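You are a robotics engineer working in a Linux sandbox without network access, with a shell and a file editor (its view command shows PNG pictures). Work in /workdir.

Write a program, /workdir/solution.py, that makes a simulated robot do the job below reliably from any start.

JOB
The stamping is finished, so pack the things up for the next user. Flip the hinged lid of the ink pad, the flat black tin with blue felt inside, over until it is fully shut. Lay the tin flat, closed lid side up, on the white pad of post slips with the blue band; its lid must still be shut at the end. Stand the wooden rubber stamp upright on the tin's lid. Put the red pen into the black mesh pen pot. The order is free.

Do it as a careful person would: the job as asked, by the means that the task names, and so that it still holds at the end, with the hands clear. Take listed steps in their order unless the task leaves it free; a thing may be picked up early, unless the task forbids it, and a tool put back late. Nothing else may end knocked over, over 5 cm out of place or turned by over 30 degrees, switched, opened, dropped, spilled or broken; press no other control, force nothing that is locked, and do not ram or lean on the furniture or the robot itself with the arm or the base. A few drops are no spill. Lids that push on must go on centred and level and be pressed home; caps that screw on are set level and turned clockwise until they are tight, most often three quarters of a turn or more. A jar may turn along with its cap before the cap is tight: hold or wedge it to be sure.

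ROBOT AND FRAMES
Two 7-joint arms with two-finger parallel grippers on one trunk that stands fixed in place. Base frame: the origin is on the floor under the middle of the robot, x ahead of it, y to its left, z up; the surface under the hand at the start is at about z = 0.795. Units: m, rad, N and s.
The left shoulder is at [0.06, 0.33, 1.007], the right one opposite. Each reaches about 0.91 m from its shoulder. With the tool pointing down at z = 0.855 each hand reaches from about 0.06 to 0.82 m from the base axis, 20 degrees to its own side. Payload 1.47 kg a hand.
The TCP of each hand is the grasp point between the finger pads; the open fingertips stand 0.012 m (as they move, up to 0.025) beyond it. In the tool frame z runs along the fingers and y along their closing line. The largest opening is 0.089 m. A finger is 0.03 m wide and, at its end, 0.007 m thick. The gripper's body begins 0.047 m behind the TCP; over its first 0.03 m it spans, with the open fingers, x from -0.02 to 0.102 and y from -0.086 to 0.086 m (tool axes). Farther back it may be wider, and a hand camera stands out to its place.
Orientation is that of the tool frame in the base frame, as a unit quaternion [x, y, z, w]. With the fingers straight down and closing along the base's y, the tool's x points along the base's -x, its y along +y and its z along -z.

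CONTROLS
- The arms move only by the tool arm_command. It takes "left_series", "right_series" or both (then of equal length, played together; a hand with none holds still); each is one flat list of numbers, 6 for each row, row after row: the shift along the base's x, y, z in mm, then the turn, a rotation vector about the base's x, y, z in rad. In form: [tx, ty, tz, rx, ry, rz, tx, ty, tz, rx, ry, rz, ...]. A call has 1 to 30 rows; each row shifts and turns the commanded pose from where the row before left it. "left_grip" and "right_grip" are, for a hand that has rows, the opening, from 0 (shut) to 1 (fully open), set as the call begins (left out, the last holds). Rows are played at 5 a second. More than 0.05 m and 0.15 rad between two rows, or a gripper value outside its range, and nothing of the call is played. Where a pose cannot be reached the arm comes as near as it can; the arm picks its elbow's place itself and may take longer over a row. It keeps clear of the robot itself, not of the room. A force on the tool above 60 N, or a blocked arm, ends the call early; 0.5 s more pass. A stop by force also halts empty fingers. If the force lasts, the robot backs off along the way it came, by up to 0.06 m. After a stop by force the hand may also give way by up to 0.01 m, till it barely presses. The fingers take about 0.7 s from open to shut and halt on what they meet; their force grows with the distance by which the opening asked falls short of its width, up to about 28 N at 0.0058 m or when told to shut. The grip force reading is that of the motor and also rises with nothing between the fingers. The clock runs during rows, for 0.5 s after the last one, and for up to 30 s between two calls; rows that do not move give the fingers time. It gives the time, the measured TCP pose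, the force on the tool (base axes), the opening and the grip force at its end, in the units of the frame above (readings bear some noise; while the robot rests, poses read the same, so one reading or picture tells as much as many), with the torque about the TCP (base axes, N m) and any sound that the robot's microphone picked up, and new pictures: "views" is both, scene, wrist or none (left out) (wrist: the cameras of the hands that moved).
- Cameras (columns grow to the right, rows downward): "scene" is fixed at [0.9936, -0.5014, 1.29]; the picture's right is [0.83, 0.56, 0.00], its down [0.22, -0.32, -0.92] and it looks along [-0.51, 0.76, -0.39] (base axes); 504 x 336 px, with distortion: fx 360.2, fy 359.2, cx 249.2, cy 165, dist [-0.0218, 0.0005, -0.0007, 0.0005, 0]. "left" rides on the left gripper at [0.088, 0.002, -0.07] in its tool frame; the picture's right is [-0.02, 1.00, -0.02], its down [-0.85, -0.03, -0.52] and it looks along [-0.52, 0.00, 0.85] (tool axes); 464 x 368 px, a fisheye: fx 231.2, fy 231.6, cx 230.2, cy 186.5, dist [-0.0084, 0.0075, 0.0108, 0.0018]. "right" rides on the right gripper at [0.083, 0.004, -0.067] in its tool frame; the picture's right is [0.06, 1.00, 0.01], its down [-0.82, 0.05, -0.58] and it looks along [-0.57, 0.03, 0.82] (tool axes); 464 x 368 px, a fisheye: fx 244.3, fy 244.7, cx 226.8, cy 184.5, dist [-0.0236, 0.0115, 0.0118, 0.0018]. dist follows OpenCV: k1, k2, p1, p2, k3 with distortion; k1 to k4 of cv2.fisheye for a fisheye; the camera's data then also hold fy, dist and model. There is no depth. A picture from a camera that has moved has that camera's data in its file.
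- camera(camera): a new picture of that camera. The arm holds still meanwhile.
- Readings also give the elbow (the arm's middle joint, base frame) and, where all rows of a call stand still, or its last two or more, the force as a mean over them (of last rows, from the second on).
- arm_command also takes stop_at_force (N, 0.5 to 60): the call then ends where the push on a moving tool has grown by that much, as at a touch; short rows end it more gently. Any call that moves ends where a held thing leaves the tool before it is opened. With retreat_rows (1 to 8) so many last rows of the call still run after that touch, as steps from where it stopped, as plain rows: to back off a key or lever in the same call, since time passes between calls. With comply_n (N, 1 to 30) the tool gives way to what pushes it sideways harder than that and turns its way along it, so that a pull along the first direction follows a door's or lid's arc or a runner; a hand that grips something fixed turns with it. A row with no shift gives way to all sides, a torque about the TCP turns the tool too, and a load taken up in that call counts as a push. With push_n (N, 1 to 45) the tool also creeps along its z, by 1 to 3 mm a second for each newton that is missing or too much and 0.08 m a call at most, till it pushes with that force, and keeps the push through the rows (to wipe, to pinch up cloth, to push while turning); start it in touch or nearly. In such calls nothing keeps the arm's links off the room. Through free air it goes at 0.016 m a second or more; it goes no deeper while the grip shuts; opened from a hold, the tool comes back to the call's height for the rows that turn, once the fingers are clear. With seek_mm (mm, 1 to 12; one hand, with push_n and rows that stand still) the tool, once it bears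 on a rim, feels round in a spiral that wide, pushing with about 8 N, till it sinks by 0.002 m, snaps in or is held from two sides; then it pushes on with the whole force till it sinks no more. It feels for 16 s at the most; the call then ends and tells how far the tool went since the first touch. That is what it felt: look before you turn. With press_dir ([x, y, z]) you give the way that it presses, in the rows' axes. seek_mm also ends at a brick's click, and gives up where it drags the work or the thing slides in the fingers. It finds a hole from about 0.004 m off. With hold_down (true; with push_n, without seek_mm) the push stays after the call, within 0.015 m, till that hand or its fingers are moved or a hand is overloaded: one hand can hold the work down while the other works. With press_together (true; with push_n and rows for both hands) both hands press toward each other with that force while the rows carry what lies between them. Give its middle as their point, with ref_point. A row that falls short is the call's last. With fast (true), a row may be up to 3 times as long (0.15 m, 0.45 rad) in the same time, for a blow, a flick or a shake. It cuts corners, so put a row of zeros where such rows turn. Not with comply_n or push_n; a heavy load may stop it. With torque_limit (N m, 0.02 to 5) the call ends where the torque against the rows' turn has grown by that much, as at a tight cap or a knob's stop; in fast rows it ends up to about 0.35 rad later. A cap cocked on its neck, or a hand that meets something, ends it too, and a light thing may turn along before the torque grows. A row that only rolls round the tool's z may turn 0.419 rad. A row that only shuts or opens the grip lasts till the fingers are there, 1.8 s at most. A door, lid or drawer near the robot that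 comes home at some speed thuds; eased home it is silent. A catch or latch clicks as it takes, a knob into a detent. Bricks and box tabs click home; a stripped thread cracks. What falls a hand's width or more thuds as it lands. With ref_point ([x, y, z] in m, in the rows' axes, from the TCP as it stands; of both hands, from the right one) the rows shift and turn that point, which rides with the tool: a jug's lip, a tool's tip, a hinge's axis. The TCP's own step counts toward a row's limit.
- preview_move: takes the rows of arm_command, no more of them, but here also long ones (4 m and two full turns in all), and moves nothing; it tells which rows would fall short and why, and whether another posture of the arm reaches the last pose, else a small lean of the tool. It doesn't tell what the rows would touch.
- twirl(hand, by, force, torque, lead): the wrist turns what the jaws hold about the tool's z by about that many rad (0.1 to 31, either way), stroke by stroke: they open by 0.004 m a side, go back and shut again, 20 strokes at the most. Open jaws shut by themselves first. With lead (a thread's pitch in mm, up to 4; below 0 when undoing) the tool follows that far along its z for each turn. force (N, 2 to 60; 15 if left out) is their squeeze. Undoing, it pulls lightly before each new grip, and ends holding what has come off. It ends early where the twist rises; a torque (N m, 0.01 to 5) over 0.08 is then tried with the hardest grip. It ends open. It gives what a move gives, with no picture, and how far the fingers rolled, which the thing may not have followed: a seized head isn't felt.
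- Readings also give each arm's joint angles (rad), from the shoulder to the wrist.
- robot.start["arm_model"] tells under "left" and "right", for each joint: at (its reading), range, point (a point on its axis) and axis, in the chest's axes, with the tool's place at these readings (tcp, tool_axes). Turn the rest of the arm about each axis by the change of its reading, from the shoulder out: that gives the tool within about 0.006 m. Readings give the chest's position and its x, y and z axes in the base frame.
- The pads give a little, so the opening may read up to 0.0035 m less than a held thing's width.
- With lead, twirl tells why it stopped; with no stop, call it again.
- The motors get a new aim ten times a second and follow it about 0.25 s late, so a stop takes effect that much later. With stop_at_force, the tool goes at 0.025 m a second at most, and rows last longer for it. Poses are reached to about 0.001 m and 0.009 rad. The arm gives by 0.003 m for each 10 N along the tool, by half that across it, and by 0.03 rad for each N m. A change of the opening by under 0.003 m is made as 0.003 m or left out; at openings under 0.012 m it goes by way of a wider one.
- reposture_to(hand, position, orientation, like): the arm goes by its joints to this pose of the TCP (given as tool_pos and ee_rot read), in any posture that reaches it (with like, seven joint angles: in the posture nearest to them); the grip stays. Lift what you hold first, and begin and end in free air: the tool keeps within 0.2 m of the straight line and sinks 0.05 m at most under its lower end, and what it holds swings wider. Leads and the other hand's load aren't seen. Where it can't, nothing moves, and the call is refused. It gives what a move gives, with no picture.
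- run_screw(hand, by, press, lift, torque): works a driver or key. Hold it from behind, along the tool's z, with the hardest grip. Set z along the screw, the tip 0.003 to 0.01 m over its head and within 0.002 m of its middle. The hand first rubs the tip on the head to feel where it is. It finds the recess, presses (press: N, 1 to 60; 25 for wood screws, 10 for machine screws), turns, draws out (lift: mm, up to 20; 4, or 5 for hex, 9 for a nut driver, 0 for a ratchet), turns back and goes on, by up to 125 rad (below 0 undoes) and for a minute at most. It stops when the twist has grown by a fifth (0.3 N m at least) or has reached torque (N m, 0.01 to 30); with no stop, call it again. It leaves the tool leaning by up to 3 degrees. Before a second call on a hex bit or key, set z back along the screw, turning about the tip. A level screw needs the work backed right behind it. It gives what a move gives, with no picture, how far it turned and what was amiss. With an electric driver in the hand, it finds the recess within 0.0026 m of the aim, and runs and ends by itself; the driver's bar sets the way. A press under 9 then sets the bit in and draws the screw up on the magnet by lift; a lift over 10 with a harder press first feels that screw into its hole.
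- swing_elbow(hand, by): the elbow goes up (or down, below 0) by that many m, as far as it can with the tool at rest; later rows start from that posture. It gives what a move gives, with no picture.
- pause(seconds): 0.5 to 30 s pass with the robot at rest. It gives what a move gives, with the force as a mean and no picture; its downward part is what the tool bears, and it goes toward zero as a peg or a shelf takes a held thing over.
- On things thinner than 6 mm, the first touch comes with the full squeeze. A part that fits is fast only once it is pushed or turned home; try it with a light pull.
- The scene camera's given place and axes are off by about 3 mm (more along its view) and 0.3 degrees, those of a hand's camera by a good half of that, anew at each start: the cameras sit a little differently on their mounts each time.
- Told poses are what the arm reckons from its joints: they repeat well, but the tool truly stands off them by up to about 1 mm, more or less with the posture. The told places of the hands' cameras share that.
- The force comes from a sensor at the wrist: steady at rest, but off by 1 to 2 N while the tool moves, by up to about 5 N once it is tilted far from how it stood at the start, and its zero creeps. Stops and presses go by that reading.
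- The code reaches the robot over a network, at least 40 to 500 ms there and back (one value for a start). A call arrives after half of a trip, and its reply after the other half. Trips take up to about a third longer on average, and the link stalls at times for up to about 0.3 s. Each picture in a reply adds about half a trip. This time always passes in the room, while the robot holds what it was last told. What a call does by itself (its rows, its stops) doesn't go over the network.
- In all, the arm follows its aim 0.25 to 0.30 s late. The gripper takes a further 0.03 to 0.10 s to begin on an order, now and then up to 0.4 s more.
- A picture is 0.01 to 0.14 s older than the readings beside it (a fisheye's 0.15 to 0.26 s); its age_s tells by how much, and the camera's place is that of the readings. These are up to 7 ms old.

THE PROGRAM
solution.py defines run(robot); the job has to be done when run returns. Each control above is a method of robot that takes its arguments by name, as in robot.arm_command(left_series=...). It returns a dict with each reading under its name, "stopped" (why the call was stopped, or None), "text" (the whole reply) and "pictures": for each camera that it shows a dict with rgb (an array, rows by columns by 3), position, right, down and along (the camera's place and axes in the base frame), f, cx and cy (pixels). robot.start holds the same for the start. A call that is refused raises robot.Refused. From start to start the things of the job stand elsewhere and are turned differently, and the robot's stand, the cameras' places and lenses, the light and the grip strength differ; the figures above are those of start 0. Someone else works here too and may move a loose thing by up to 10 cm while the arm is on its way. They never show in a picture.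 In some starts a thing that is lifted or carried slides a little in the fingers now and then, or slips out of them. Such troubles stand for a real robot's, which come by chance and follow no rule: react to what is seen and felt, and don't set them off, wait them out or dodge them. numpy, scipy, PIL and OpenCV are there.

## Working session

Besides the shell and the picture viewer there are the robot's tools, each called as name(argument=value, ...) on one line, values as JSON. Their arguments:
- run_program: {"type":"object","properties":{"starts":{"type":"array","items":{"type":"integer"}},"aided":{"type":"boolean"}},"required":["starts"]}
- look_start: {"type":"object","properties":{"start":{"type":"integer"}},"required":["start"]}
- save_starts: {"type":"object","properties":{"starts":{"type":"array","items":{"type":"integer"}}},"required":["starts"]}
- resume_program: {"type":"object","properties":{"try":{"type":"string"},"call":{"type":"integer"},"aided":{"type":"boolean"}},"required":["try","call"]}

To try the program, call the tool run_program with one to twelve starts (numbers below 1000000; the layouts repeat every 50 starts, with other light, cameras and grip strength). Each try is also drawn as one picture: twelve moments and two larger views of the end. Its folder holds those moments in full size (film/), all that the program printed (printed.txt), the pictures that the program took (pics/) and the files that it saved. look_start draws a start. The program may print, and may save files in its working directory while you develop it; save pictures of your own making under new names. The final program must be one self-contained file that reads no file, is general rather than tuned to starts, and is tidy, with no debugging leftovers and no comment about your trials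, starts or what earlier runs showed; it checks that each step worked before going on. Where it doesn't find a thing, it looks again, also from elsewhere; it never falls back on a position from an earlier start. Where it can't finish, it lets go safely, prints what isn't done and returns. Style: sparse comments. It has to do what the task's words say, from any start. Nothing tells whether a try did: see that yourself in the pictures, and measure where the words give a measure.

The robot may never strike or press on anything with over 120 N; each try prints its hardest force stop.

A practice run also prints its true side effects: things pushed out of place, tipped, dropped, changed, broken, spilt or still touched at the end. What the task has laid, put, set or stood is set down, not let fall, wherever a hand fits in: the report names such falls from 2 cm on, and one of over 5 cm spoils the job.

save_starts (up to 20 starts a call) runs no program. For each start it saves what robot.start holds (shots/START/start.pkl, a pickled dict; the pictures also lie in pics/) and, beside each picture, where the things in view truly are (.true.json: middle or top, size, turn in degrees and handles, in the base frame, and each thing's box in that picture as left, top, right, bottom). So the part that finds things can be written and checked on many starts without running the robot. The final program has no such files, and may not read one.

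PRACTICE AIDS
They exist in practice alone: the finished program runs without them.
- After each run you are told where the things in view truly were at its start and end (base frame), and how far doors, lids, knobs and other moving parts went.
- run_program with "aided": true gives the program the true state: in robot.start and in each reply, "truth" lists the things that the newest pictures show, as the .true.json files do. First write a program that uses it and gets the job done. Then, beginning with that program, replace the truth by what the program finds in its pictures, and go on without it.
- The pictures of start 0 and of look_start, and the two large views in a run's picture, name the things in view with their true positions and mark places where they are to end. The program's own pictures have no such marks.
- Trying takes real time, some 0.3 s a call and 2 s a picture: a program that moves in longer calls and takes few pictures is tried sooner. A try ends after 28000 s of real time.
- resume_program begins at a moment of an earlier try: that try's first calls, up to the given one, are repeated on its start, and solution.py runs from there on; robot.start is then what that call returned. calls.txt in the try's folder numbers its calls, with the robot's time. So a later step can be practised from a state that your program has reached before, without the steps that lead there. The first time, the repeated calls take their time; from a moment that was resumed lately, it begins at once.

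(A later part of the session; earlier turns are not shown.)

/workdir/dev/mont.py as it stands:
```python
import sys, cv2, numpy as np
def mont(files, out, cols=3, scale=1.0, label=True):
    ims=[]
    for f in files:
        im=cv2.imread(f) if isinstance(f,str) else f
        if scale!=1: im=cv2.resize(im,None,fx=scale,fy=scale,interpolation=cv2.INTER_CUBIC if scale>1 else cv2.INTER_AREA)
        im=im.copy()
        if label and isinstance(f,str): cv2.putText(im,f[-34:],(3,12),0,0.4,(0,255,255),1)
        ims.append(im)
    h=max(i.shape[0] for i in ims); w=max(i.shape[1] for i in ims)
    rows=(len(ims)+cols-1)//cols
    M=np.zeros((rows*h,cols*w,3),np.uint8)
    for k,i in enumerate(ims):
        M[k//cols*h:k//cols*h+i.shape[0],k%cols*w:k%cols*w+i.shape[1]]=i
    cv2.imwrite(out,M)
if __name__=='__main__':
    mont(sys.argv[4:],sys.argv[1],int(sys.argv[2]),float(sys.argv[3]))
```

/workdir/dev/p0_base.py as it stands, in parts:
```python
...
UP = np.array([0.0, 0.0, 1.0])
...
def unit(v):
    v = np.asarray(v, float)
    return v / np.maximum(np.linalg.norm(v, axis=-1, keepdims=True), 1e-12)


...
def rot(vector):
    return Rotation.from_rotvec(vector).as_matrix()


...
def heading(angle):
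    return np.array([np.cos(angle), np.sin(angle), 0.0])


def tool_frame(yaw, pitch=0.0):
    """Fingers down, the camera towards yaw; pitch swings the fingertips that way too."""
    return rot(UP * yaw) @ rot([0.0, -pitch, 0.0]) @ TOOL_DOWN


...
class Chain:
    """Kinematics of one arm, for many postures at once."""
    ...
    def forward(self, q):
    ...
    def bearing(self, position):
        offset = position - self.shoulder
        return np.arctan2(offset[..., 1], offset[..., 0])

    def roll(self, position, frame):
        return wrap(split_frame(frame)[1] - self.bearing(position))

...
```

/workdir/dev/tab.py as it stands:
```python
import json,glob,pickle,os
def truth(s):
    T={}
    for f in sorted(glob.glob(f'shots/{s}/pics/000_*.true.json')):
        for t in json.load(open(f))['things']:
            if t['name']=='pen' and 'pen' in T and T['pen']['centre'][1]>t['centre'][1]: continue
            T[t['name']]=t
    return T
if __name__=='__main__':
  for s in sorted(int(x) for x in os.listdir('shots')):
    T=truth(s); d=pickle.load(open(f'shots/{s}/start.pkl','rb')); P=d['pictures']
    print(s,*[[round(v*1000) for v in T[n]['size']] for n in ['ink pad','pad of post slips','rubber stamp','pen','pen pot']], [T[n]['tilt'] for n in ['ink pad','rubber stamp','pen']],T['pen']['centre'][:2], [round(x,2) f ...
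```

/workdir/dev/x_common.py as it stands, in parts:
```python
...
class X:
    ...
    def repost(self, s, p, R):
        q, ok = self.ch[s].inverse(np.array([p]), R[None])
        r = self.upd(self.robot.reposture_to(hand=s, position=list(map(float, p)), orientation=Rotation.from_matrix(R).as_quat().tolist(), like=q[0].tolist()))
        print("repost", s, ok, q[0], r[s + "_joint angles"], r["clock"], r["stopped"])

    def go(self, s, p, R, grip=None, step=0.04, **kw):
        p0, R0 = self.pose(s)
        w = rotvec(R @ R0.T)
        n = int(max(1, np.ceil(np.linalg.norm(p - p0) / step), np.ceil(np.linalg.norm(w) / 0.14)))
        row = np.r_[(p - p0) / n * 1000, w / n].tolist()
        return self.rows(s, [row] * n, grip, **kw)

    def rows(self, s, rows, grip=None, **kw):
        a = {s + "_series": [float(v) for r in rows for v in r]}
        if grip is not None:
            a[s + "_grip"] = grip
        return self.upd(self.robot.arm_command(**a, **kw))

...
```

run_program(starts=[0,1], aided=true)

```text
start 0: the program ran to its end; ended at 41 s after 21 calls; force stops 0; side effects: none; picture: runs/004_start0/film.png
truly, at the start (base frame, m): ink pad lid middle [0.615, 0.056, 0.841], turned to 93.3 degrees (shut 0.0, open 179.0); ink pad middle [0.598, 0.01, 0.802], turned -20.0 degrees; pad of post slips middle [0.839, 0.179, 0.799], turned 81.0 degrees; rubber stamp middle [0.637, 0.156, 0.836], turned 69.0 degrees; pen middle [0.51, 0.527, 0.8], turned 60.0 degrees; pen pot middle [0.771, 0.559, 0.844], turned -42.0 degrees
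truly, at the end (base frame, m): ink pad lid middle [0.66, 0.042, 0.81], turned to -0.0 degrees (shut 0.0, open 179.0); ink pad middle [0.66, 0.042, 0.802], turned -21.0 degrees; pad of post slips middle [0.839, 0.179, 0.799], turned 81.0 degrees; rubber stamp middle [0.637, 0.156, 0.836], turned 69.0 degrees; pen middle [0.51, 0.527, 0.8], turned 60.0 degrees; pen pot middle [0.771, 0.559, 0.844], turned -42.0 degrees; stapler arm middle [0.842, -0.329, 0.84], turned to -0.0 degrees (shut 0.0, open 9.0); stapler middle [0.842, -0.327, 0.812], turned -91.0 degrees
truly, parts that move: ink pad lid turns from 0 (shut) to 179 (open) degrees: 93.3 at the start, -0 to 93.3 on the way, -0 at the end; stapler arm turns from 0 (shut) to 9 (open) degrees: -0 at the start, -0 to -0 on the way, -0 at the end
3.7 None
repost right [ True] [ 0.2311 -0.431   0.      2.0914 -0.0001  1.4813  0.0309] [0.208, -0.433, 0.016, 2.093, 0.009, 1.48, 0.019] 7.4 None
lid 70 now 66.5 [0.598, 0.01, 0.802] 0 t 15.1 p [0.6103, 0.0407, 0.8875] F [0.0, 0.0, -0.1] w 0.0 22.2 stop: None {}

lid 50 now 3.4 [0.599, 0.011, 0.802] 0 t 16.9 p [0.6024, 0.0207, 0.8791] F [0.5, 0.1, 0.0] w 0.0 23.0 stop: None {}

lid 30 now 3.0 [0.599, 0.011, 0.802] 0 t 18.8 p [0.5975, 0.0077, 0.8654] F [0.2, -0.2, 0.0] w 0.0 22.5 stop: None {}

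lid 15 now 3.0 [0.599, 0.011, 0.802] 0 t 20.5 p [0.5948, -0.0012, 0.8513] F [-0.2, -0.4, 0.1] w 0.0 22.2 stop: None {}

lid 5 now 3.0 [0.599, 0.011, 0.802] 0 t 21.8 p [0.5936, -0.0042, 0.8399] F [0.0, 0.1, 0.5] w 0.0 22.3 stop: None {}

press now 2.9 [0.599, 0.011, 0.802] t 23.4 p [0.5938, -0.0037, 0.8382] F [-0.1, 0.4, 1.2] w 0.0 22.5 stop: stopped in row 4 (right hand): the force on the tool changed by as much as was asked; the  {}
d in row 4 (right hand): the force on the tool changed by as much as was asked; the commanded pose now lies on the row's line, as far along as the tool got
press now -0.0 [0.6, 0.012, 0.802] t 26.3 p [0.5941, -0.0039, 0.8352] F [0.4, -0.1, 1.0] w 0.0 22.3 stop: stopped in row 11 (right hand): the force on the tool changed by as much as was asked; the {'heard': 'click'}
 click
stopped in row 11 (right hand): the force on the tool changed by as much as was asked; the commanded pose now lies on the row's line, as far along as the tool got
-0.0 {'name': 'ink pad', 'centre': [0.656, 0.038, 0.802], 'size': [0.117, 0.077, 0.015], 'yaw': -20.0, 'tilt': 0, 'foot_top_z': [0.795, 0.81]}
gripped t 33.1 p [0.6028, 0.0133, 0.8347] F [-1.0, -2.0, 14.3] w 0.0 21.8 stop: None {}
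lifted t 34.3 p [0.5975, 0.0109, 0.852] F [-0.2, -0.1, 0.0] w 0.0 22.6 stop: stopped in row 1 (right hand): the held thing left the tool; the commanded pose is now the {}
-0.0 {'name': 'ink pad', 'centre': [0.654, 0.029, 0.802], 'size': [0.117, 0.077, 0.015], 'yaw': -21.0, 'tilt': 0, 'foot_top_z': [0.795, 0.81]}
pause t 35.9 p [0.5975, 0.0109, 0.852] F [0.4, 0.0, 0.1] w 0.0 22.9 stop: None {}
down t 38.1 p [0.5984, 0.0117, 0.8352] F [0.1, 0.1, 0.7] w 0.0 22.6 stop: stopped in row 8 (right hand): the force on the tool changed by as much as was asked; the  {}
free t 40.7 p [0.6, 0.0119, 0.9143] F [-0.2, -0.3, 0.5] w 0.0885 0.1 stop: None {}
-0.0 {'name': 'ink pad', 'centre': [0.66, 0.042, 0.802], 'size': [0.117, 0.077, 0.015], 'yaw': -21.0, 'tilt': 0, 'foot_top_z': [0.795, 0.81]}

start 1: the program ran to its end; ended at 39 s after 21 calls; force stops 0; side effects: none; picture: runs/004_start1/film.png
truly, at the start (base frame, m): ink pad lid middle [0.45, -0.217, 0.766], turned to 80.0 degrees (shut 0.0, open 179.0); ink pad middle [0.462, -0.183, 0.729], turned 161.0 degrees; pad of post slips middle [0.699, -0.208, 0.727], turned 64.0 degrees; rubber stamp middle [0.461, 0.044, 0.76], turned 168.0 degrees; pen middle [0.663, 0.254, 0.727], turned 12.0 degrees; pen pot middle [0.761, -0.05, 0.771], turned 39.0 degrees
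truly, at the end (base frame, m): ink pad lid middle [0.462, -0.184, 0.736], turned to -0.0 degrees (shut 0.0, open 179.0); ink pad middle [0.462, -0.184, 0.729], turned 161.0 degrees; pad of post slips middle [0.699, -0.208, 0.727], turned 64.0 degrees; rubber stamp middle [0.461, 0.044, 0.76], turned 168.0 degrees; pen middle [0.663, 0.254, 0.727], turned 12.0 degrees; pen pot middle [0.761, -0.05, 0.771], turned 39.0 degrees
truly, parts that move: ink pad lid turns from 0 (shut) to 179 (open) degrees: 80 at the start, -0 to 80 on the way, -0 at the end
371] [-0.237, -0.625, -0.002, 2.438, 0.002, 1.33, -0.042] 3.5 None
repost right [ True] [ 0.231  -0.4381 -0.      2.3048  0.0001  1.2748  0.031 ] [0.232, -0.44, 0.0, 2.307, 0.0, 1.274, 0.031] 7.2 None
lid 70 now 66.8 [0.462, -0.183, 0.729] 0 t 13.1 p [0.453, -0.2115, 0.8102] F [0.0, 0.0, 0.0] w 0.0 23.0 stop: None {}

lid 50 now 3.7 [0.462, -0.183, 0.729] 0 t 14.8 p [0.4573, -0.1947, 0.8016] F [0.1, -0.1, 0.2] w 0.0 22.5 stop: None {}

lid 30 now 3.3 [0.462, -0.183, 0.729] 0 t 16.4 p [0.4616, -0.1807, 0.7892] F [0.1, 0.1, 0.0] w 0.0 22.3 stop: None {}

lid 15 now 3.3 [0.462, -0.183, 0.729] 0 t 17.9 p [0.4654, -0.1749, 0.7769] F [0.0, 0.1, 0.2] w 0.0 23.1 stop: None {}

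lid 5 now 3.3 [0.462, -0.183, 0.729] 0 t 19.2 p [0.4657, -0.1713, 0.7666] F [0.1, 0.1, 0.2] w 0.0 22.3 stop: None {}

press now 3.1 [0.462, -0.183, 0.729] t 20.8 p [0.4664, -0.1712, 0.7648] F [-0.2, -0.1, 1.1] w 0.0 22.5 stop: stopped in row 5 (right hand): the force on the tool changed by as much as was asked; the  {}
d in row 5 (right hand): the force on the tool changed by as much as was asked; the commanded pose now lies on the row's line, as far along as the tool got
press now -0.0 [0.462, -0.183, 0.729] t 23.2 p [0.4659, -0.1708, 0.7618] F [-0.2, -0.3, 1.7] w 0.0 22.2 stop: stopped in row 9 (right hand): the force on the tool changed by as much as was asked; the  {'heard': 'click'}
 click
stopped in row 9 (right hand): the force on the tool changed by as much as was asked; the commanded pose now lies on the row's line, as far along as the tool got
-0.0 {'name': 'ink pad', 'centre': [0.462, -0.183, 0.729], 'size': [0.107, 0.07, 0.014], 'yaw': 161.0, 'tilt': 0, 'foot_top_z': [0.722, 0.736]}
gripped t 29.7 p [0.4614, -0.1834, 0.7423] F [0.0, 0.0, 0.1] w 0.0703 27.5 stop: None {}
lifted t 30.7 p [0.4616, -0.1827, 0.7923] F [0.0, -0.1, -0.6] w 0.0703 28.2 stop: None {}
0.0 {'name': 'ink pad', 'centre': [0.462, -0.183, 0.779], 'size': [0.107, 0.07, 0.014], 'yaw': 162.0, 'tilt': 0, 'foot_top_z': [0.772, 0.787]}
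pause t 32.4 p [0.4614, -0.1831, 0.7925] F [0.3, 0.0, -0.3] w 0.0703 28.1 stop: None {}
down t 36.8 p [0.4618, -0.1837, 0.7421] F [-0.3, -0.1, 1.3] w 0.0703 27.4 stop: stopped in row 19 (right hand): the force on the tool changed by as much as was asked; the {}
free t 39.0 p [0.462, -0.1819, 0.8435] F [0.0, 0.2, 0.0] w 0.0884 0.0 stop: None {}
-0.0 {'name': 'ink pad', 'centre': [0.462, -0.184, 0.729], 'size': [0.107, 0.07, 0.014], 'yaw': 161.0, 'tilt': 0, 'foot_top_z': [0.722, 0.736]}
```

```bash
cd /workdir; ls runs; grep -h -v '^$' runs/004*/printed.txt | head -14 | cut -c1-220
```

```text
003_start0
004_start0
004_start1
repost left [ True] [-0.2371 -0.6033 -0.      2.2145 -0.      1.5306 -0.0368] [-0.241, -0.602, 0.003, 2.215, 0.002, 1.531, -0.04] 3.7 None
repost right [ True] [ 0.2311 -0.431   0.      2.0914 -0.0001  1.4813  0.0309] [0.208, -0.433, 0.016, 2.093, 0.009, 1.48, 0.019] 7.4 None
lid 70 now 66.5 [0.598, 0.01, 0.802] 0 t 15.1 p [0.6103, 0.0407, 0.8875] F [0.0, 0.0, -0.1] w 0.0 22.2 stop: None {}
lid 50 now 3.4 [0.599, 0.011, 0.802] 0 t 16.9 p [0.6024, 0.0207, 0.8791] F [0.5, 0.1, 0.0] w 0.0 23.0 stop: None {}
lid 30 now 3.0 [0.599, 0.011, 0.802] 0 t 18.8 p [0.5975, 0.0077, 0.8654] F [0.2, -0.2, 0.0] w 0.0 22.5 stop: None {}
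lid 15 now 3.0 [0.599, 0.011, 0.802] 0 t 20.5 p [0.5948, -0.0012, 0.8513] F [-0.2, -0.4, 0.1] w 0.0 22.2 stop: None {}
lid 5 now 3.0 [0.599, 0.011, 0.802] 0 t 21.8 p [0.5936, -0.0042, 0.8399] F [0.0, 0.1, 0.5] w 0.0 22.3 stop: None {}
press now 2.9 [0.599, 0.011, 0.802] t 23.4 p [0.5938, -0.0037, 0.8382] F [-0.1, 0.4, 1.2] w 0.0 22.5 stop: stopped in row 4 (right hand): the force on the tool changed by as much as was asked; the  {}
d in row 4 (right hand): the force on the tool changed by as much as was asked; the commanded pose now lies on the row's line, as far along as the tool got
press now -0.0 [0.6, 0.012, 0.802] t 26.3 p [0.5941, -0.0039, 0.8352] F [0.4, -0.1, 1.0] w 0.0 22.3 stop: stopped in row 11 (right hand): the force on the tool changed by as much as was asked; the {'heard': 'click'}
 click
stopped in row 11 (right hand): the force on the tool changed by as much as was asked; the commanded pose now lies on the row's line, as far along as the tool got
-0.0 {'name': 'ink pad', 'centre': [0.656, 0.038, 0.802], 'size': [0.117, 0.077, 0.015], 'yaw': -20.0, 'tilt': 0, 'foot_top_z': [0.795, 0.81]}
gripped t 33.1 p [0.6028, 0.0133, 0.8347] F [-1.0, -2.0, 14.3] w 0.0 21.8 stop: None {}
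```

```bash
cd /workdir; cat > dev/x3.py <<'E'


def run(robot):
    import pickle
    x = X(robot)
    T = x.T
    z = T["ink pad"]["foot_top_z"][0]
    x.repost("left", np.array([0.27, 0.54, z + 0.3]), tool_frame(0.8))
    x.repost("right", np.array([0.27, -0.54, z + 0.3]), tool_frame(-0.8))
    out = []
    for s, n, pitch, back, up in (("right", "ink pad", 0.55, 0.05, 0.11), ("right", "pad of post slips", 0.55, 0.03, 0.06), ("right", "rubber stamp", 1.2, 0.1, 0.04), ("right", "rubber stamp", 0.55, 0.03, 0.08), ("left", "pen", 0.3, 0.02, 0.05), ("left", "pen pot", 1.2, 0.13, 0.06), ("left", "pen pot", 0.55, 0.03, 0.13)):
        c = np.array(T[n]["centre"])
        b = x.ch[s].bearing(c)
        R = tool_frame(b, pitch)
        p = c - heading(b) * back + UP * up
        if n == "pen":
            x.go("right", np.array([0.27, -0.54, z + 0.3]), tool_frame(-0.8))
        x.go(s, p + UP * 0.12, R)
        x.go(s, p, R)
        out.append((n, s, x.rows(s, [[0] * 6] * 2, views="both")))
        x.go(s, p + UP * 0.12, R)
    pickle.dump((robot.start, out), open("shots.pkl", "wb"))
E
cat dev/p0_base.py dev/x_common.py dev/x3.py > solution.py
```

```text
(no output)
```

run_program(starts=[17], aided=true)

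```text
start 17: the program ran to its end; ended at 70 s after 31 calls; force stops 0; side effects: none; picture: runs/005_start17/film.png
truly, at the start (base frame, m): ink pad lid middle [0.415, -0.249, 0.745], turned to 88.6 degrees (shut 0.0, open 179.0); ink pad middle [0.432, -0.213, 0.71], turned 156.0 degrees; pad of post slips middle [0.806, 0.121, 0.708], turned 95.0 degrees; rubber stamp middle [0.714, -0.061, 0.74], turned 9.0 degrees; pen middle [0.64, 0.272, 0.708], turned -94.0 degrees; pen pot middle [0.797, 0.351, 0.75], turned -36.0 degrees
truly, at the end (base frame, m): ink pad lid middle [0.382, -0.453, 0.718], turned to 3.5 degrees (shut 0.0, open 179.0); ink pad middle [0.382, -0.453, 0.71], turned -126.0 degrees; pad of post slips middle [0.806, 0.121, 0.708], turned 95.0 degrees; rubber stamp middle [0.714, -0.061, 0.74], turned 9.0 degrees; pen middle [0.583, 0.293, 0.709], turned -93.0 degrees; pen pot middle [0.797, 0.351, 0.75], turned -36.0 degrees; pen middle [0.49, -0.679, 0.708], turned -11.0 degrees; highlighter middle [0.47, -0.767, 0.711], turned -5.0 degrees
truly, parts that move: ink pad lid turns from 0 (shut) to 179 (open) degrees: 88.6 at the start, 3.5 to 88.6 on the way, 3.5 at the end; cable flap turns from 0 (shut) to 105 (open) degrees: 73.9 at the start, 73.9 to 73.9 on the way, 73.9 at the end; stapler arm turns from 0 (shut) to 9 (open) degrees: -0 at the start, -0 to -0 on the way, -0 at the end
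repost left [ True] [-0.7853 -0.6261  0.      2.4916 -0.0001  1.2762  0.0142] [-0.761, -0.63, -0.019, 2.494, -0.012, 1.276, 0.028] 3.7 None
repost right [ True] [-0.7866 -0.6278 -0.      2.4925  0.      1.2767  0.0141] [-0.766, -0.625, -0.019, 2.492, -0.009, 1.276, 0.023] 7.5 None
```

```bash
cd /workdir; ls runs/005_start17 runs/004_start1/pics | tr '\n' ' '; python3 dev/mont.py view/a.png 4 1 $(ls runs/005_start17/pics/*{left,right}.png | grep -v 000_) $(ls runs/004_start1/pics/*right.png | tail -5)
```

```text
runs/004_start1/pics: 000_left.json 000_left.png 000_right.json 000_right.png 000_scene.json 000_scene.png 004_right.json 004_right.png 007_right.json 007_right.png 009_right.json 009_right.png 010_right.json 010_right.png 011_right.json 011_right.png 012_right.json 012_right.png 014_right.json 014_right.png 015_right.json 015_right.png 016_right.json 016_right.png 018_right.json 018_right.png 019_right.json 019_right.png 020_right.json 020_right.png 022_right.json 022_right.png 027_right.json 027_right.png 027_scene.json 027_scene.png  runs/005_start17: calls.txt film film.png pics printed.txt shots.pkl solution.py 
```

View /workdir/view/a.png

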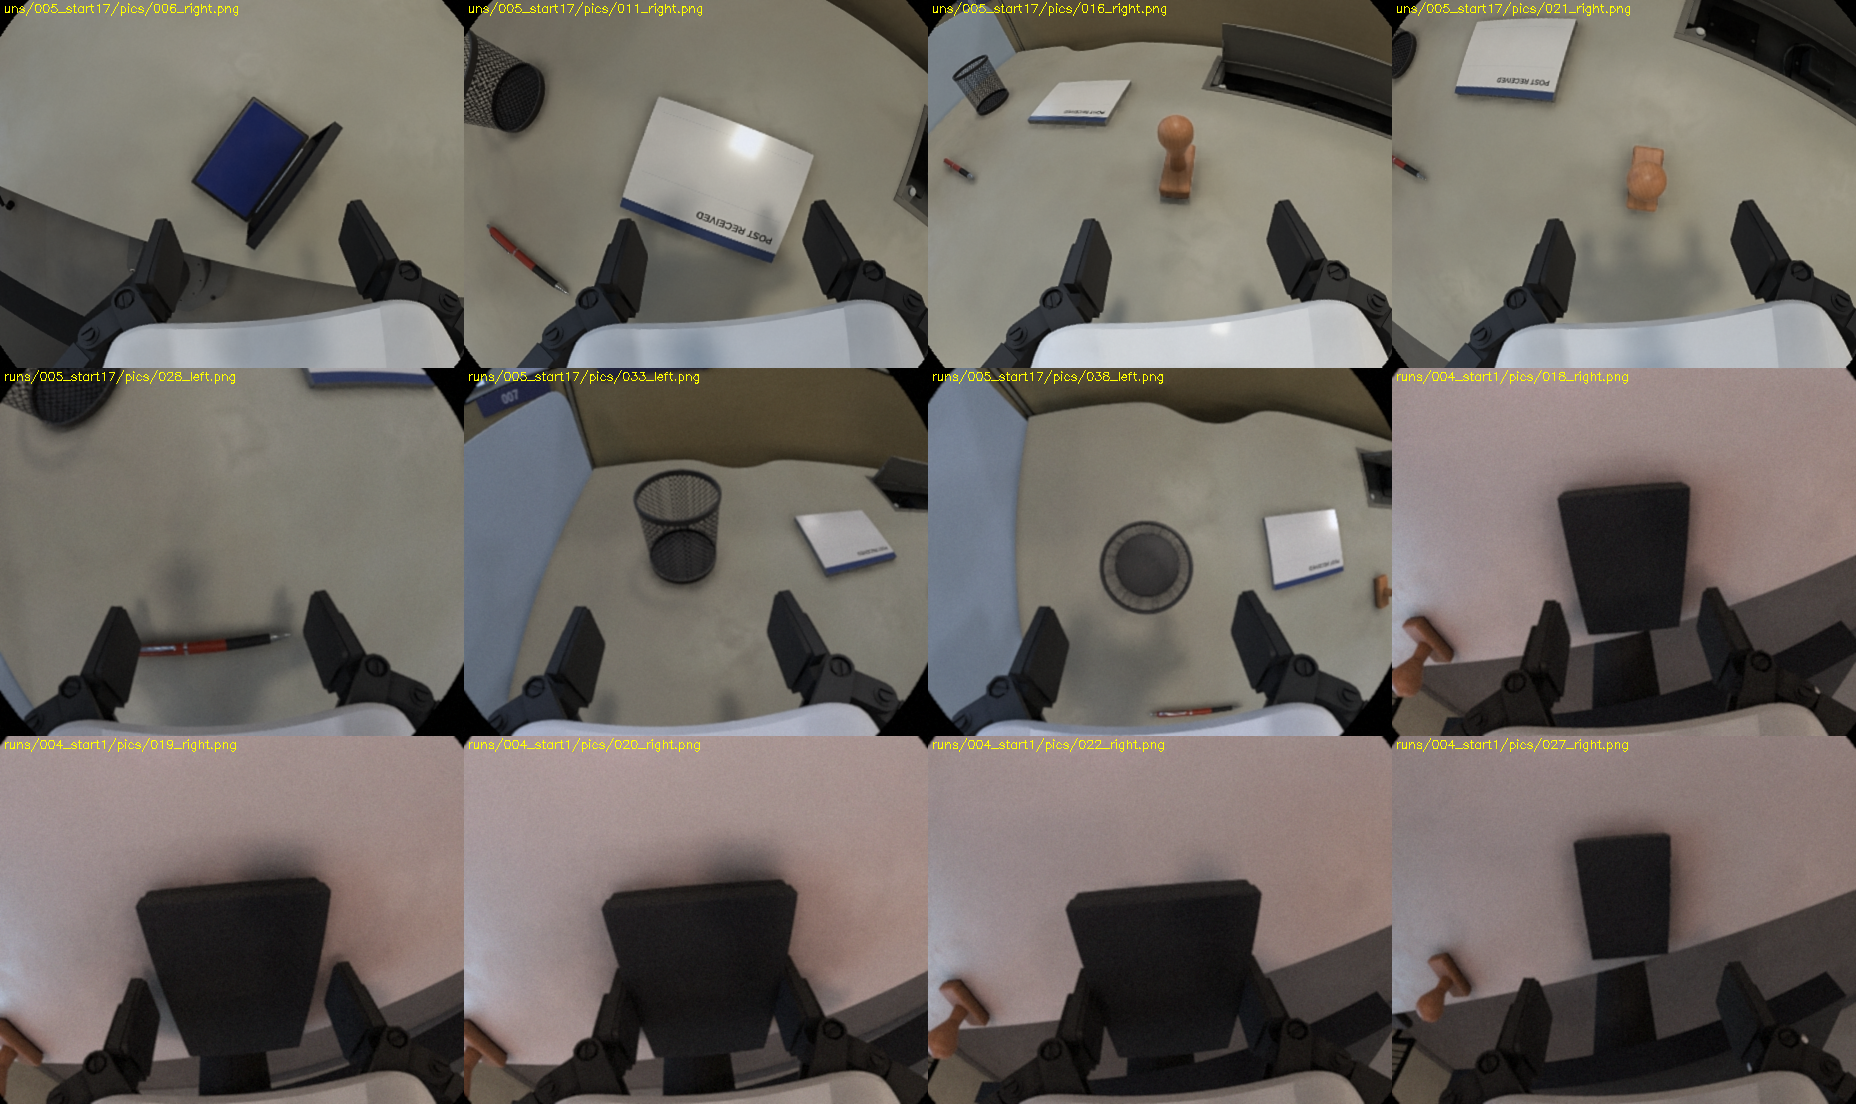

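```bash
cd /workdir; python3 dev/mont.py view/a.png 3 1 $(ls runs/005_start17/pics/*scene.png | sed -n 3,5p); python3 - <<'E'
import pickle,sys
sys.path.insert(0,'dev')
from p0_base import *
np.set_printoptions(precision=3,suppress=True)
st,out=pickle.load(open('runs/005_start17/shots.pkl','rb'))
n,s,r=out[2]
print(r['right_joint angles'],Chain(st,s).forward(np.array([r['right_joint angles']]))[2])
print([ (t['name'],t['centre'],t.get('size')) for t in r['truth']])
E
```

```text
[0.618, 0.949, -0.257, 2.201, -0.003, -1.183, 0.222] [[[ 0.06  -0.33   1.007]
  [ 0.06  -0.33   1.007]
  [ 0.254 -0.192  1.178]
  [ 0.286 -0.186  1.136]
  [ 0.389 -0.213  0.802]
  [ 0.389 -0.213  0.802]
  [ 0.492 -0.153  0.835]]]
[('ink pad lid', [0.382, -0.453, 0.718], None), ('ink pad', [0.382, -0.453, 0.71], [0.102, 0.067, 0.013]), ('pad of post slips', [0.806, 0.121, 0.708], [0.138, 0.098, 0.008]), ('rubber stamp', [0.714, -0.061, 0.74], [0.058, 0.029, 0.073]), ('pen', [0.64, 0.272, 0.708], [0.134, 0.012, 0.009]), ('pen pot', [0.797, 0.351, 0.75], [0.076, 0.076, 0.093]), ('charger lead', [0.939, -0.227, 0.636], None), ('cable flap', [0.956, -0.26, 0.739], None), ('phone charger', [0.95, -0.269, 0.641], [0.052, 0.043, 0.043]), ('stapler arm', [0.759, -0.516, 0.739], None)]
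```

View /workdir/view/a.png

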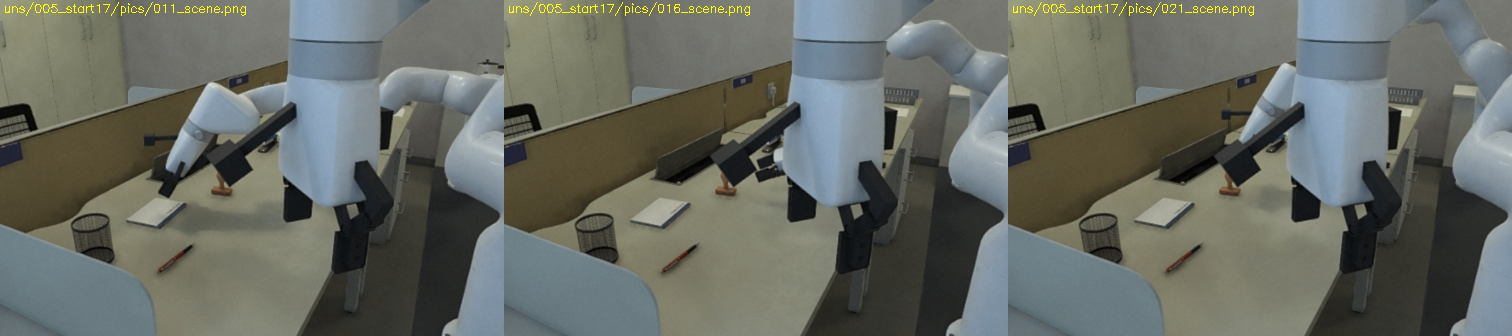

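```bash
cd /workdir; cat > dev/p1_things.py <<'E'


def ball_points(count):
    z = np.linspace(-1, 1, count)
    angle = np.arange(count) * np.pi * (3 - np.sqrt(5))
    return np.c_[np.sqrt(1 - z * z) * np.cos(angle), np.sqrt(1 - z * z) * np.sin(angle), z]


BOX = np.array([[x, y, z] for x in (-1, 1) for y in (-1, 1) for z in (-1, 1)], float)
DRUM = np.array([[np.cos(a), np.sin(a), z] for a in np.arange(24) * np.pi / 12 for z in (-1, 1)])
ROD = DRUM[:, ::-1]
BALL = ball_points(120)

USUAL_SIZE = {
    "tin": (0.110, 0.072, 0.014),
    "pad": (0.148, 0.105, 0.009),
    "stamp": (0.062, 0.032, 0.078),
    "pen": (0.142, 0.0105, 0.0105),
    "pot": (0.080, 0.080, 0.098),
}
HINGE = np.array([0.0, 0.5, 0.56])
KNOB = np.array([0.0, 0.0, 0.795])
# Colour, shape, middle and half extents, as fractions of the thing's size, from the middle of its foot.
PARTS = {
    "tin": [("dark", BOX, (0, 0, 0.28), (0.5, 0.5, 0.28)),
            ("blue", BOX, (0, 0, 0.56), (0.46, 0.44, 0.0)),
            ("dark", BOX, (0, 0, 0.78), (0.5, 0.5, 0.22))],
    "pad": [("white", BOX, (0, -0.04, 1.0), (0.5, 0.46, 0.0)),
            ("blue", BOX, (0, 0.46, 1.0), (0.5, 0.04, 0.0))],
    "stamp": [("wood", BOX, (0, 0, 0.18), (0.5, 0.5, 0.115)),
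              ("wood", DRUM, (0, 0, 0.48), (0.13, 0.25, 0.19)),
              ("wood", BALL, KNOB, (0.258, 0.5, 0.205))],
    "pen": [("red", ROD, (-0.18, 0, 0.5), (0.29, 0.5, 0.5)),
            ("dark", ROD, (0.25, 0, 0.5), (0.14, 0.5, 0.5))],
    "pot": [("mesh", DRUM, (0, 0, 0.5), (0.5, 0.5, 0.5)),
            ("dark", DRUM, (0, 0, 0.03), (0.49, 0.49, 0.03))],
}


@dataclass
class Thing:
    kind: str
    position: np.ndarray
    frame: np.ndarray
    size: np.ndarray
    lid: float = 0.0
    score: float = 0.0

    def at(self, fractions):
        return self.position + (np.asarray(fractions) * self.size) @ self.frame.T

    @property
    def middle(self):
        return self.at([0, 0, 0.5])

    @property
    def yaw(self):
        return np.arctan2(self.frame[1, 0], self.frame[0, 0])

    @property
    def upright(self):
        return self.frame[2, 2] > 0.95

    def local(self, points):
        return (points - self.position) @ self.frame

    def on_lid(self, fractions):
        arm = (np.asarray(fractions) - HINGE) * self.size
        return self.at(HINGE) + arm @ (self.frame @ rot([-self.lid, 0, 0])).T

    def parts(self):
        """Colour and corner points of each convex part."""
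        out = []
        for index, (colour, shape, middle, half) in enumerate(PARTS[self.kind]):
            place = self.on_lid if (self.kind, index) == ("tin", 2) else self.at
            out.append((colour, place(shape * half + middle)))
        return out

    def corners(self):
        if self.kind == "stamp":
            return np.vstack([self.at(BOX * [0.5, 0.5, 0.15] + [0, 0, 0.15]), self.parts()[2][1][::6]])
        box = self.at(BOX * 0.5 + UP * 0.5)
        return np.vstack([box, self.parts()[2][1]]) if self.kind == "tin" else box

    def distance(self, points):
        """How far points lie outside the thing."""
        local = self.local(points)
        if self.kind == "pot":
            wall = np.abs(np.linalg.norm(local[..., :2], axis=-1) - self.size[0] / 2 + 0.002) - 0.002
            return np.hypot(np.maximum(wall, 0), np.maximum(local[..., 2] - self.size[2], 0))
        gap = box_distance(local - UP * self.size[2] / 2, self.size / 2)
        if self.kind == "tin":
            lid = (points - self.on_lid([0, 0, 0.78])) @ self.frame @ rot([-self.lid, 0, 0])
            gap = np.minimum(gap, box_distance(lid, self.size * [0.5, 0.5, 0.22]))
        return gap

    def covers(self, point, margin=0.0):
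        return bool((np.abs(self.local(point)[:2]) < self.size[:2] / 2 + margin).all())

    def resting(self, spot, frame, height):
        """The same thing turned to frame, its middle over spot, its lowest point at height."""
        thing = replace(self, frame=frame)
        shift = np.r_[spot[:2] - thing.middle[:2], height - thing.corners()[:, 2].min()]
        return replace(thing, position=thing.position + shift)


def box_distance(local, half):
    outside = np.abs(local) - half
    return np.linalg.norm(np.maximum(outside, 0), axis=-1) + np.minimum(outside.max(-1), 0)


def usual(kind):
    return Thing(kind, np.zeros(3), np.eye(3), np.array(USUAL_SIZE[kind]))


def fingertip(opening):
    """How far the fingertips stand beyond the TCP: they swing on links as they shut."""
    return np.sqrt(0.055 ** 2 - (opening / 2 - 0.009) ** 2) - 0.030


def finger_spheres(opening):
    tip, inner = fingertip(opening), opening / 2
    one = [(x, inner + 0.0035, tip - back, 0.005)
           for x in (-0.011, -0.004, 0.004, 0.011) for back in (0.004, 0.011, 0.018)]
    one += [(x, inner + 0.007, tip - back, 0.009) for x in (-0.009, 0.0, 0.009) for back in (0.026, 0.036)]
    return np.vstack([one, np.array(one) * [1, -1, 1, 1]])


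def palm_spheres(opening):
    tip, inner = fingertip(opening), opening / 2
    one = [(x, y, z, 0.013) for x in (-0.008, 0.008)
           for y, z in ((inner + 0.012, tip - 0.047), (inner + 0.028, tip - 0.061), (inner / 2 + 0.05, -0.072),
                        (inner / 2 + 0.016, tip / 2 - 0.061))]
    one += [(0.0, y, -0.070, 0.024) for y in (0.01, 0.032)]
    one += [(0.0, 0.018, z, 0.039) for z in (-0.09, -0.115, -0.14)]
    return np.vstack([one, np.array(one) * [1, -1, 1, 1]])


CAMERA_SPHERES = np.array([[0.092, 0, -0.080, 0.028], [0.062, 0, -0.118, 0.018]])
WRIST_SPHERES = np.array([[0, 0, z, 0.048] for z in (-0.17, -0.21, -0.25)])


def arm_spheres(joints):
    """Spheres along the upper arm, forearm and wrist, for joint points of many postures."""
    out = []
    for a, b, count, radius in ((1, 2, 4, 0.065), (3, 5, 7, 0.062)):
        for share in np.linspace(1, 0, count, endpoint=a != 1):
            middle = joints[:, a] + share * (joints[:, b] - joints[:, a])
            out.append(np.c_[middle, np.full(len(joints), radius)])
    return np.stack(out, 1)


def place_spheres(spheres, positions, frames):
    middles = np.einsum("nij,sj->nsi", frames, spheres[:, :3]) + positions[:, None]
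    return np.concatenate([middles, np.broadcast_to(spheres[:, 3:], middles.shape[:2] + (1,))], 2)
E
sed -i '1i from dataclasses import dataclass, replace\n' dev/p0_base.py
cat > dev/p2_view.py <<'E'


def ramp(value, low, high):
    return np.clip((value - low) / (high - low), 0.0, 1.0)


def grid(xs, ys, z):
    x, y = np.meshgrid(xs, ys, indexing="ij")
    return np.stack([x, y, np.full_like(x, z)], -1)


# Weights on red, green and blue that rise on entering a part of that colour.
CONTRAST = {
    "dark": (-0.5, -0.5, 0.0),
    "mesh": (-0.6, -0.6, 0.0),
    "blue": (-0.8, -0.4, 0.3),
    "white": (0.7, 0.7, 0.7),
    "wood": (1.0, 0.0, -1.2),
    "red": (0.9, -1.0, -0.2),
}


def likeness(colour, rgb):
    """From 0 to 1, for colours given relative to the desk's."""
    r, g, b = np.moveaxis(np.log(rgb + 0.05) - np.log(1.05), -1, 0)
    if colour == "dark":
        return ramp(-np.maximum(r, g), 0.25, 0.65)
    if colour == "mesh":
        return ramp(-np.maximum(r, b), 0.1, 0.35)
    if colour == "blue":
        return ramp(b - (2 * r + g) / 3, 0.2, 0.5) * ramp(b, -1.6, -1.2)
    if colour == "white":
        return ramp(np.minimum(r, b), -0.02, 0.2)
    if colour == "wood":
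        return ramp(r - b, 0.3, 0.55) * ramp(r - g, 0.12, 0.25) * ramp(g - b, 0.0, 0.12)
    return ramp(r - g, 0.25, 0.55) * ramp(r - 2 * g + b, 0.1, 0.35)


class View:
    """A picture with its camera, its colours taken relative to the desk's, and the robot masked out."""

    def __init__(self, picture, spheres, desk):
        self.position = np.array(picture["position"], float)
        self.axes = np.array([picture["right"], picture["down"], picture["along"]], float)
        self.focal = np.array([picture["f"], picture.get("fy", picture["f"])])
        self.centre = np.array([picture["cx"], picture["cy"]])
        self.fisheye = picture.get("model") == "fisheye"
        self.lens = np.r_[picture.get("dist", []), np.zeros(5)]
        rgb = cv2.GaussianBlur(np.asarray(picture["rgb"], np.float32), (0, 0), 0.6)
        self.image = np.dstack([rgb, self.open_pixels(rgb, spheres)])
        self.image[..., :3] /= self.desk_colour(desk)

    def open_pixels(self, rgb, spheres):
        mask = np.ones(rgb.shape[:2], np.uint8)
        if self.fisheye:
            rows, columns = np.indices(mask.shape)
            rim = np.hypot(columns - self.centre[0], rows - self.centre[1]) > 0.9 * self.focal[0]
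            mask[cv2.dilate((rim & (rgb.max(2) < 6)).astype(np.uint8), np.ones((9, 9))) > 0] = 0
        for sphere in spheres:
            ray = sphere[:3] - self.position
            if ray @ self.axes[2] > 0 and np.linalg.norm(ray) > sphere[3] + 0.004:
                spread = np.tan(np.arcsin((sphere[3] + 0.002) / np.linalg.norm(ray)))
                circle = self.position + unit(ray) + spread * DRUM[::2, :2] @ self.across(sphere[:3])
                cv2.fillPoly(mask, [np.clip(self.project(circle), -3000, 3000).round().astype(np.int32)], 0)
        return mask.astype(np.float32)

    def desk_colour(self, desk):
        points = grid(np.arange(0.3, 0.9, 0.01), np.arange(-0.8, 0.6, 0.01), desk).reshape(-1, 3)
        rgb, seen = self.sample(points)
        if seen.sum() < 30:
            return np.maximum(np.median(self.image[..., :3], (0, 1)), 1)
        rgb, points = rgb[seen], points[seen]
        weight = np.linalg.norm(points - self.position, axis=1) ** -2
        weight *= np.exp(-((points[:, 0] - 0.65) / 0.25) ** 2 - ((points[:, 1] + 0.1) / 0.5) ** 2)
        weight *= rgb.sum(1) >= 0.6 * np.percentile(rgb.sum(1), 70)
        return np.maximum([np.quantile(c, 0.5, weights=weight, method="inverted_cdf") for c in rgb.T], 1)

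    def project(self, points):
        local = (points - self.position) @ self.axes.T
        k = self.lens
        if self.fisheye:
            off = np.maximum(np.hypot(local[..., 0], local[..., 1]), 1e-9)
            angle = np.minimum(np.arctan2(off, local[..., 2]), 1.45)
            a2 = angle * angle
            bent = angle * (1 + a2 * (k[0] + a2 * (k[1] + a2 * (k[2] + a2 * k[3]))))
            flat = local[..., :2] * (np.maximum(bent, 0.85 * angle) / off)[..., None]
        else:
            x, y = np.moveaxis(local[..., :2] / np.maximum(local[..., 2:], 1e-3), -1, 0)
            r2 = np.minimum(x * x + y * y, 1.2)
            gain = 1 + r2 * (k[0] + r2 * (k[1] + r2 * k[4]))
            flat = np.stack([x * gain + 2 * k[2] * x * y + k[3] * (r2 + 2 * x * x),
                             y * gain + 2 * k[3] * x * y + k[2] * (r2 + 2 * y * y)], -1)
        return flat * self.focal + self.centre

    def sample(self, points):
        """The colour at each point, and whether the picture shows it."""
        pixels = np.clip(self.project(points), -9, 9999).astype(np.float32)
        values = cv2.remap(self.image, pixels.reshape(len(pixels), -1, 2), None, cv2.INTER_LINEAR)
        values = values.reshape(points.shape[:-1] + (4,))
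        return values[..., :3], values[..., 3] > 0.99

    def across(self, point):
        """Two axes square to the line of sight to point."""
        ray = unit(point - self.position)
        first = unit(self.axes[0] - ray * (self.axes[0] @ ray))
        return np.array([first, np.cross(ray, first)])

    def flatten(self, points, middle):
        """Points as seen on the plane through middle that faces the camera."""
        sight, rays = middle - self.position, points - self.position
        return rays @ self.across(middle).T * (sight @ sight / np.maximum(rays @ sight, 1e-4))[:, None]

    def pixel_size(self, point):
        return np.linalg.norm(point - self.position) / self.focal[0]

    def mount_error(self, point):
        return (0.003 + 0.005 * np.linalg.norm(point - self.position)) * (0.55 if self.fisheye else 1.0)
E
cat > dev/lib.py <<'E'
import sys,pickle,time,os,glob
sys.path.insert(0,'/workdir/dev')
for _f in sorted(glob.glob('/workdir/dev/p[0-9]_*.py')): exec(compile(open(_f).read(),_f,'exec'))
np.set_printoptions(precision=4,suppress=True,linewidth=200)
from mont import mont
from tab import truth
NAMES={'ink pad':'tin','pad of post slips':'pad','rubber stamp':'stamp','pen':'pen','pen pot':'pot'}
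def true_things(T):
    if isinstance(T,list):
        D={}
        for t in T:
            if t['name']=='pen' and 'pen' in D and D['pen']['centre'][1]>t['centre'][1]: continue
            D[t['name']]=t
        T=D
    out={}
    for n,k in NAMES.items():
        if n in T:
            t=T[n]; us=np.array(USUAL_SIZE[k]); big=us.argmax(); size=us*t['size'][big]/us[big]
            out[k]=Thing(k,np.r_[t['centre'][:2],t['foot_top_z'][0]],rot(UP*np.radians(t['yaw'])),size,np.radians(T['ink pad lid']['now']) if k=='tin' and 'ink pad lid' in T else 0)
            out[k].tilt=t['tilt']; out[k].centre=np.array(t['centre'])
    return out
def spheres_of(r,start):
    out=[]
    for s in ('left','right'):
        p=np.array([r[s+'_tool_pos']]); R=Rotation.from_quat([r[s+'_ee_rot']]).as_matrix(); w=r[s+'_gripper_width']
        out.append(place_spheres(np.vstack([finger_spheres(w),palm_spheres(w),CAMERA_SPHERES,WRIST_SPHERES]),p,R)[0])
        out.append(arm_spheres(Chain(start,s).forward(np.array([r[s+'_joint angles']]))[2])[0])
    return np.vstack(out)
def draw(v,things,S=2,col=(0,255,0),im=None,mask=True):
    if im is None:
        im=np.clip(v.image[...,2::-1]*140,0,255).astype(np.uint8).copy()
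        if mask: im[v.image[...,3]<0.5,2]=120
        im=cv2.resize(im,None,fx=S,fy=S,interpolation=cv2.INTER_CUBIC)
    for t in things:
        if t is None: continue
        for c,P in t.parts():
            h=cv2.convexHull(v.flatten(P,t.middle).astype(np.float32),returnPoints=False)[:,0]
            Q=np.vstack([np.linspace(P[a],P[b],6) for a,b in zip(h,np.roll(h,-1))])
            px=(v.project(Q)+0.5)*S-0.5
            cv2.polylines(im,[(np.clip(px,-5000,5000)*8).astype(np.int32)],True,col,1,cv2.LINE_AA,3)
    return im
def crop(v,im,t,S,size=300,r=None):
    c=(v.project(t.middle[None])[0]+0.5)*S; r=(r or max(t.size)*0.8)/v.pixel_size(t.middle)*S
    M=np.array([[size/2/r,0,size/2-c[0]*size/2/r],[0,size/2/r,size/2-c[1]*size/2/r]])
    return cv2.warpAffine(im,M,(size,size),flags=cv2.INTER_AREA if r>size/2 else cv2.INTER_LINEAR)
E
cat > dev/t2.py <<'E'
exec(open('dev/lib.py').read())
st,out=pickle.load(open('runs/005_start17/shots.pkl','rb'))
ims=[]
for n,s,r in out:
    T=true_things(r['truth']); t=T[NAMES[n]]
    v=View(r['pictures'][s],spheres_of(r,st),t.position[2])
    ims.append(crop(v,draw(v,[t],3),t,3,440,max(t.size)*0.65))
ims.append(draw(v,[t],1)[:,12:452])
mont(ims,'view/a.png',4)
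E
python3 dev/t2.py
```

```text
(no output)
```

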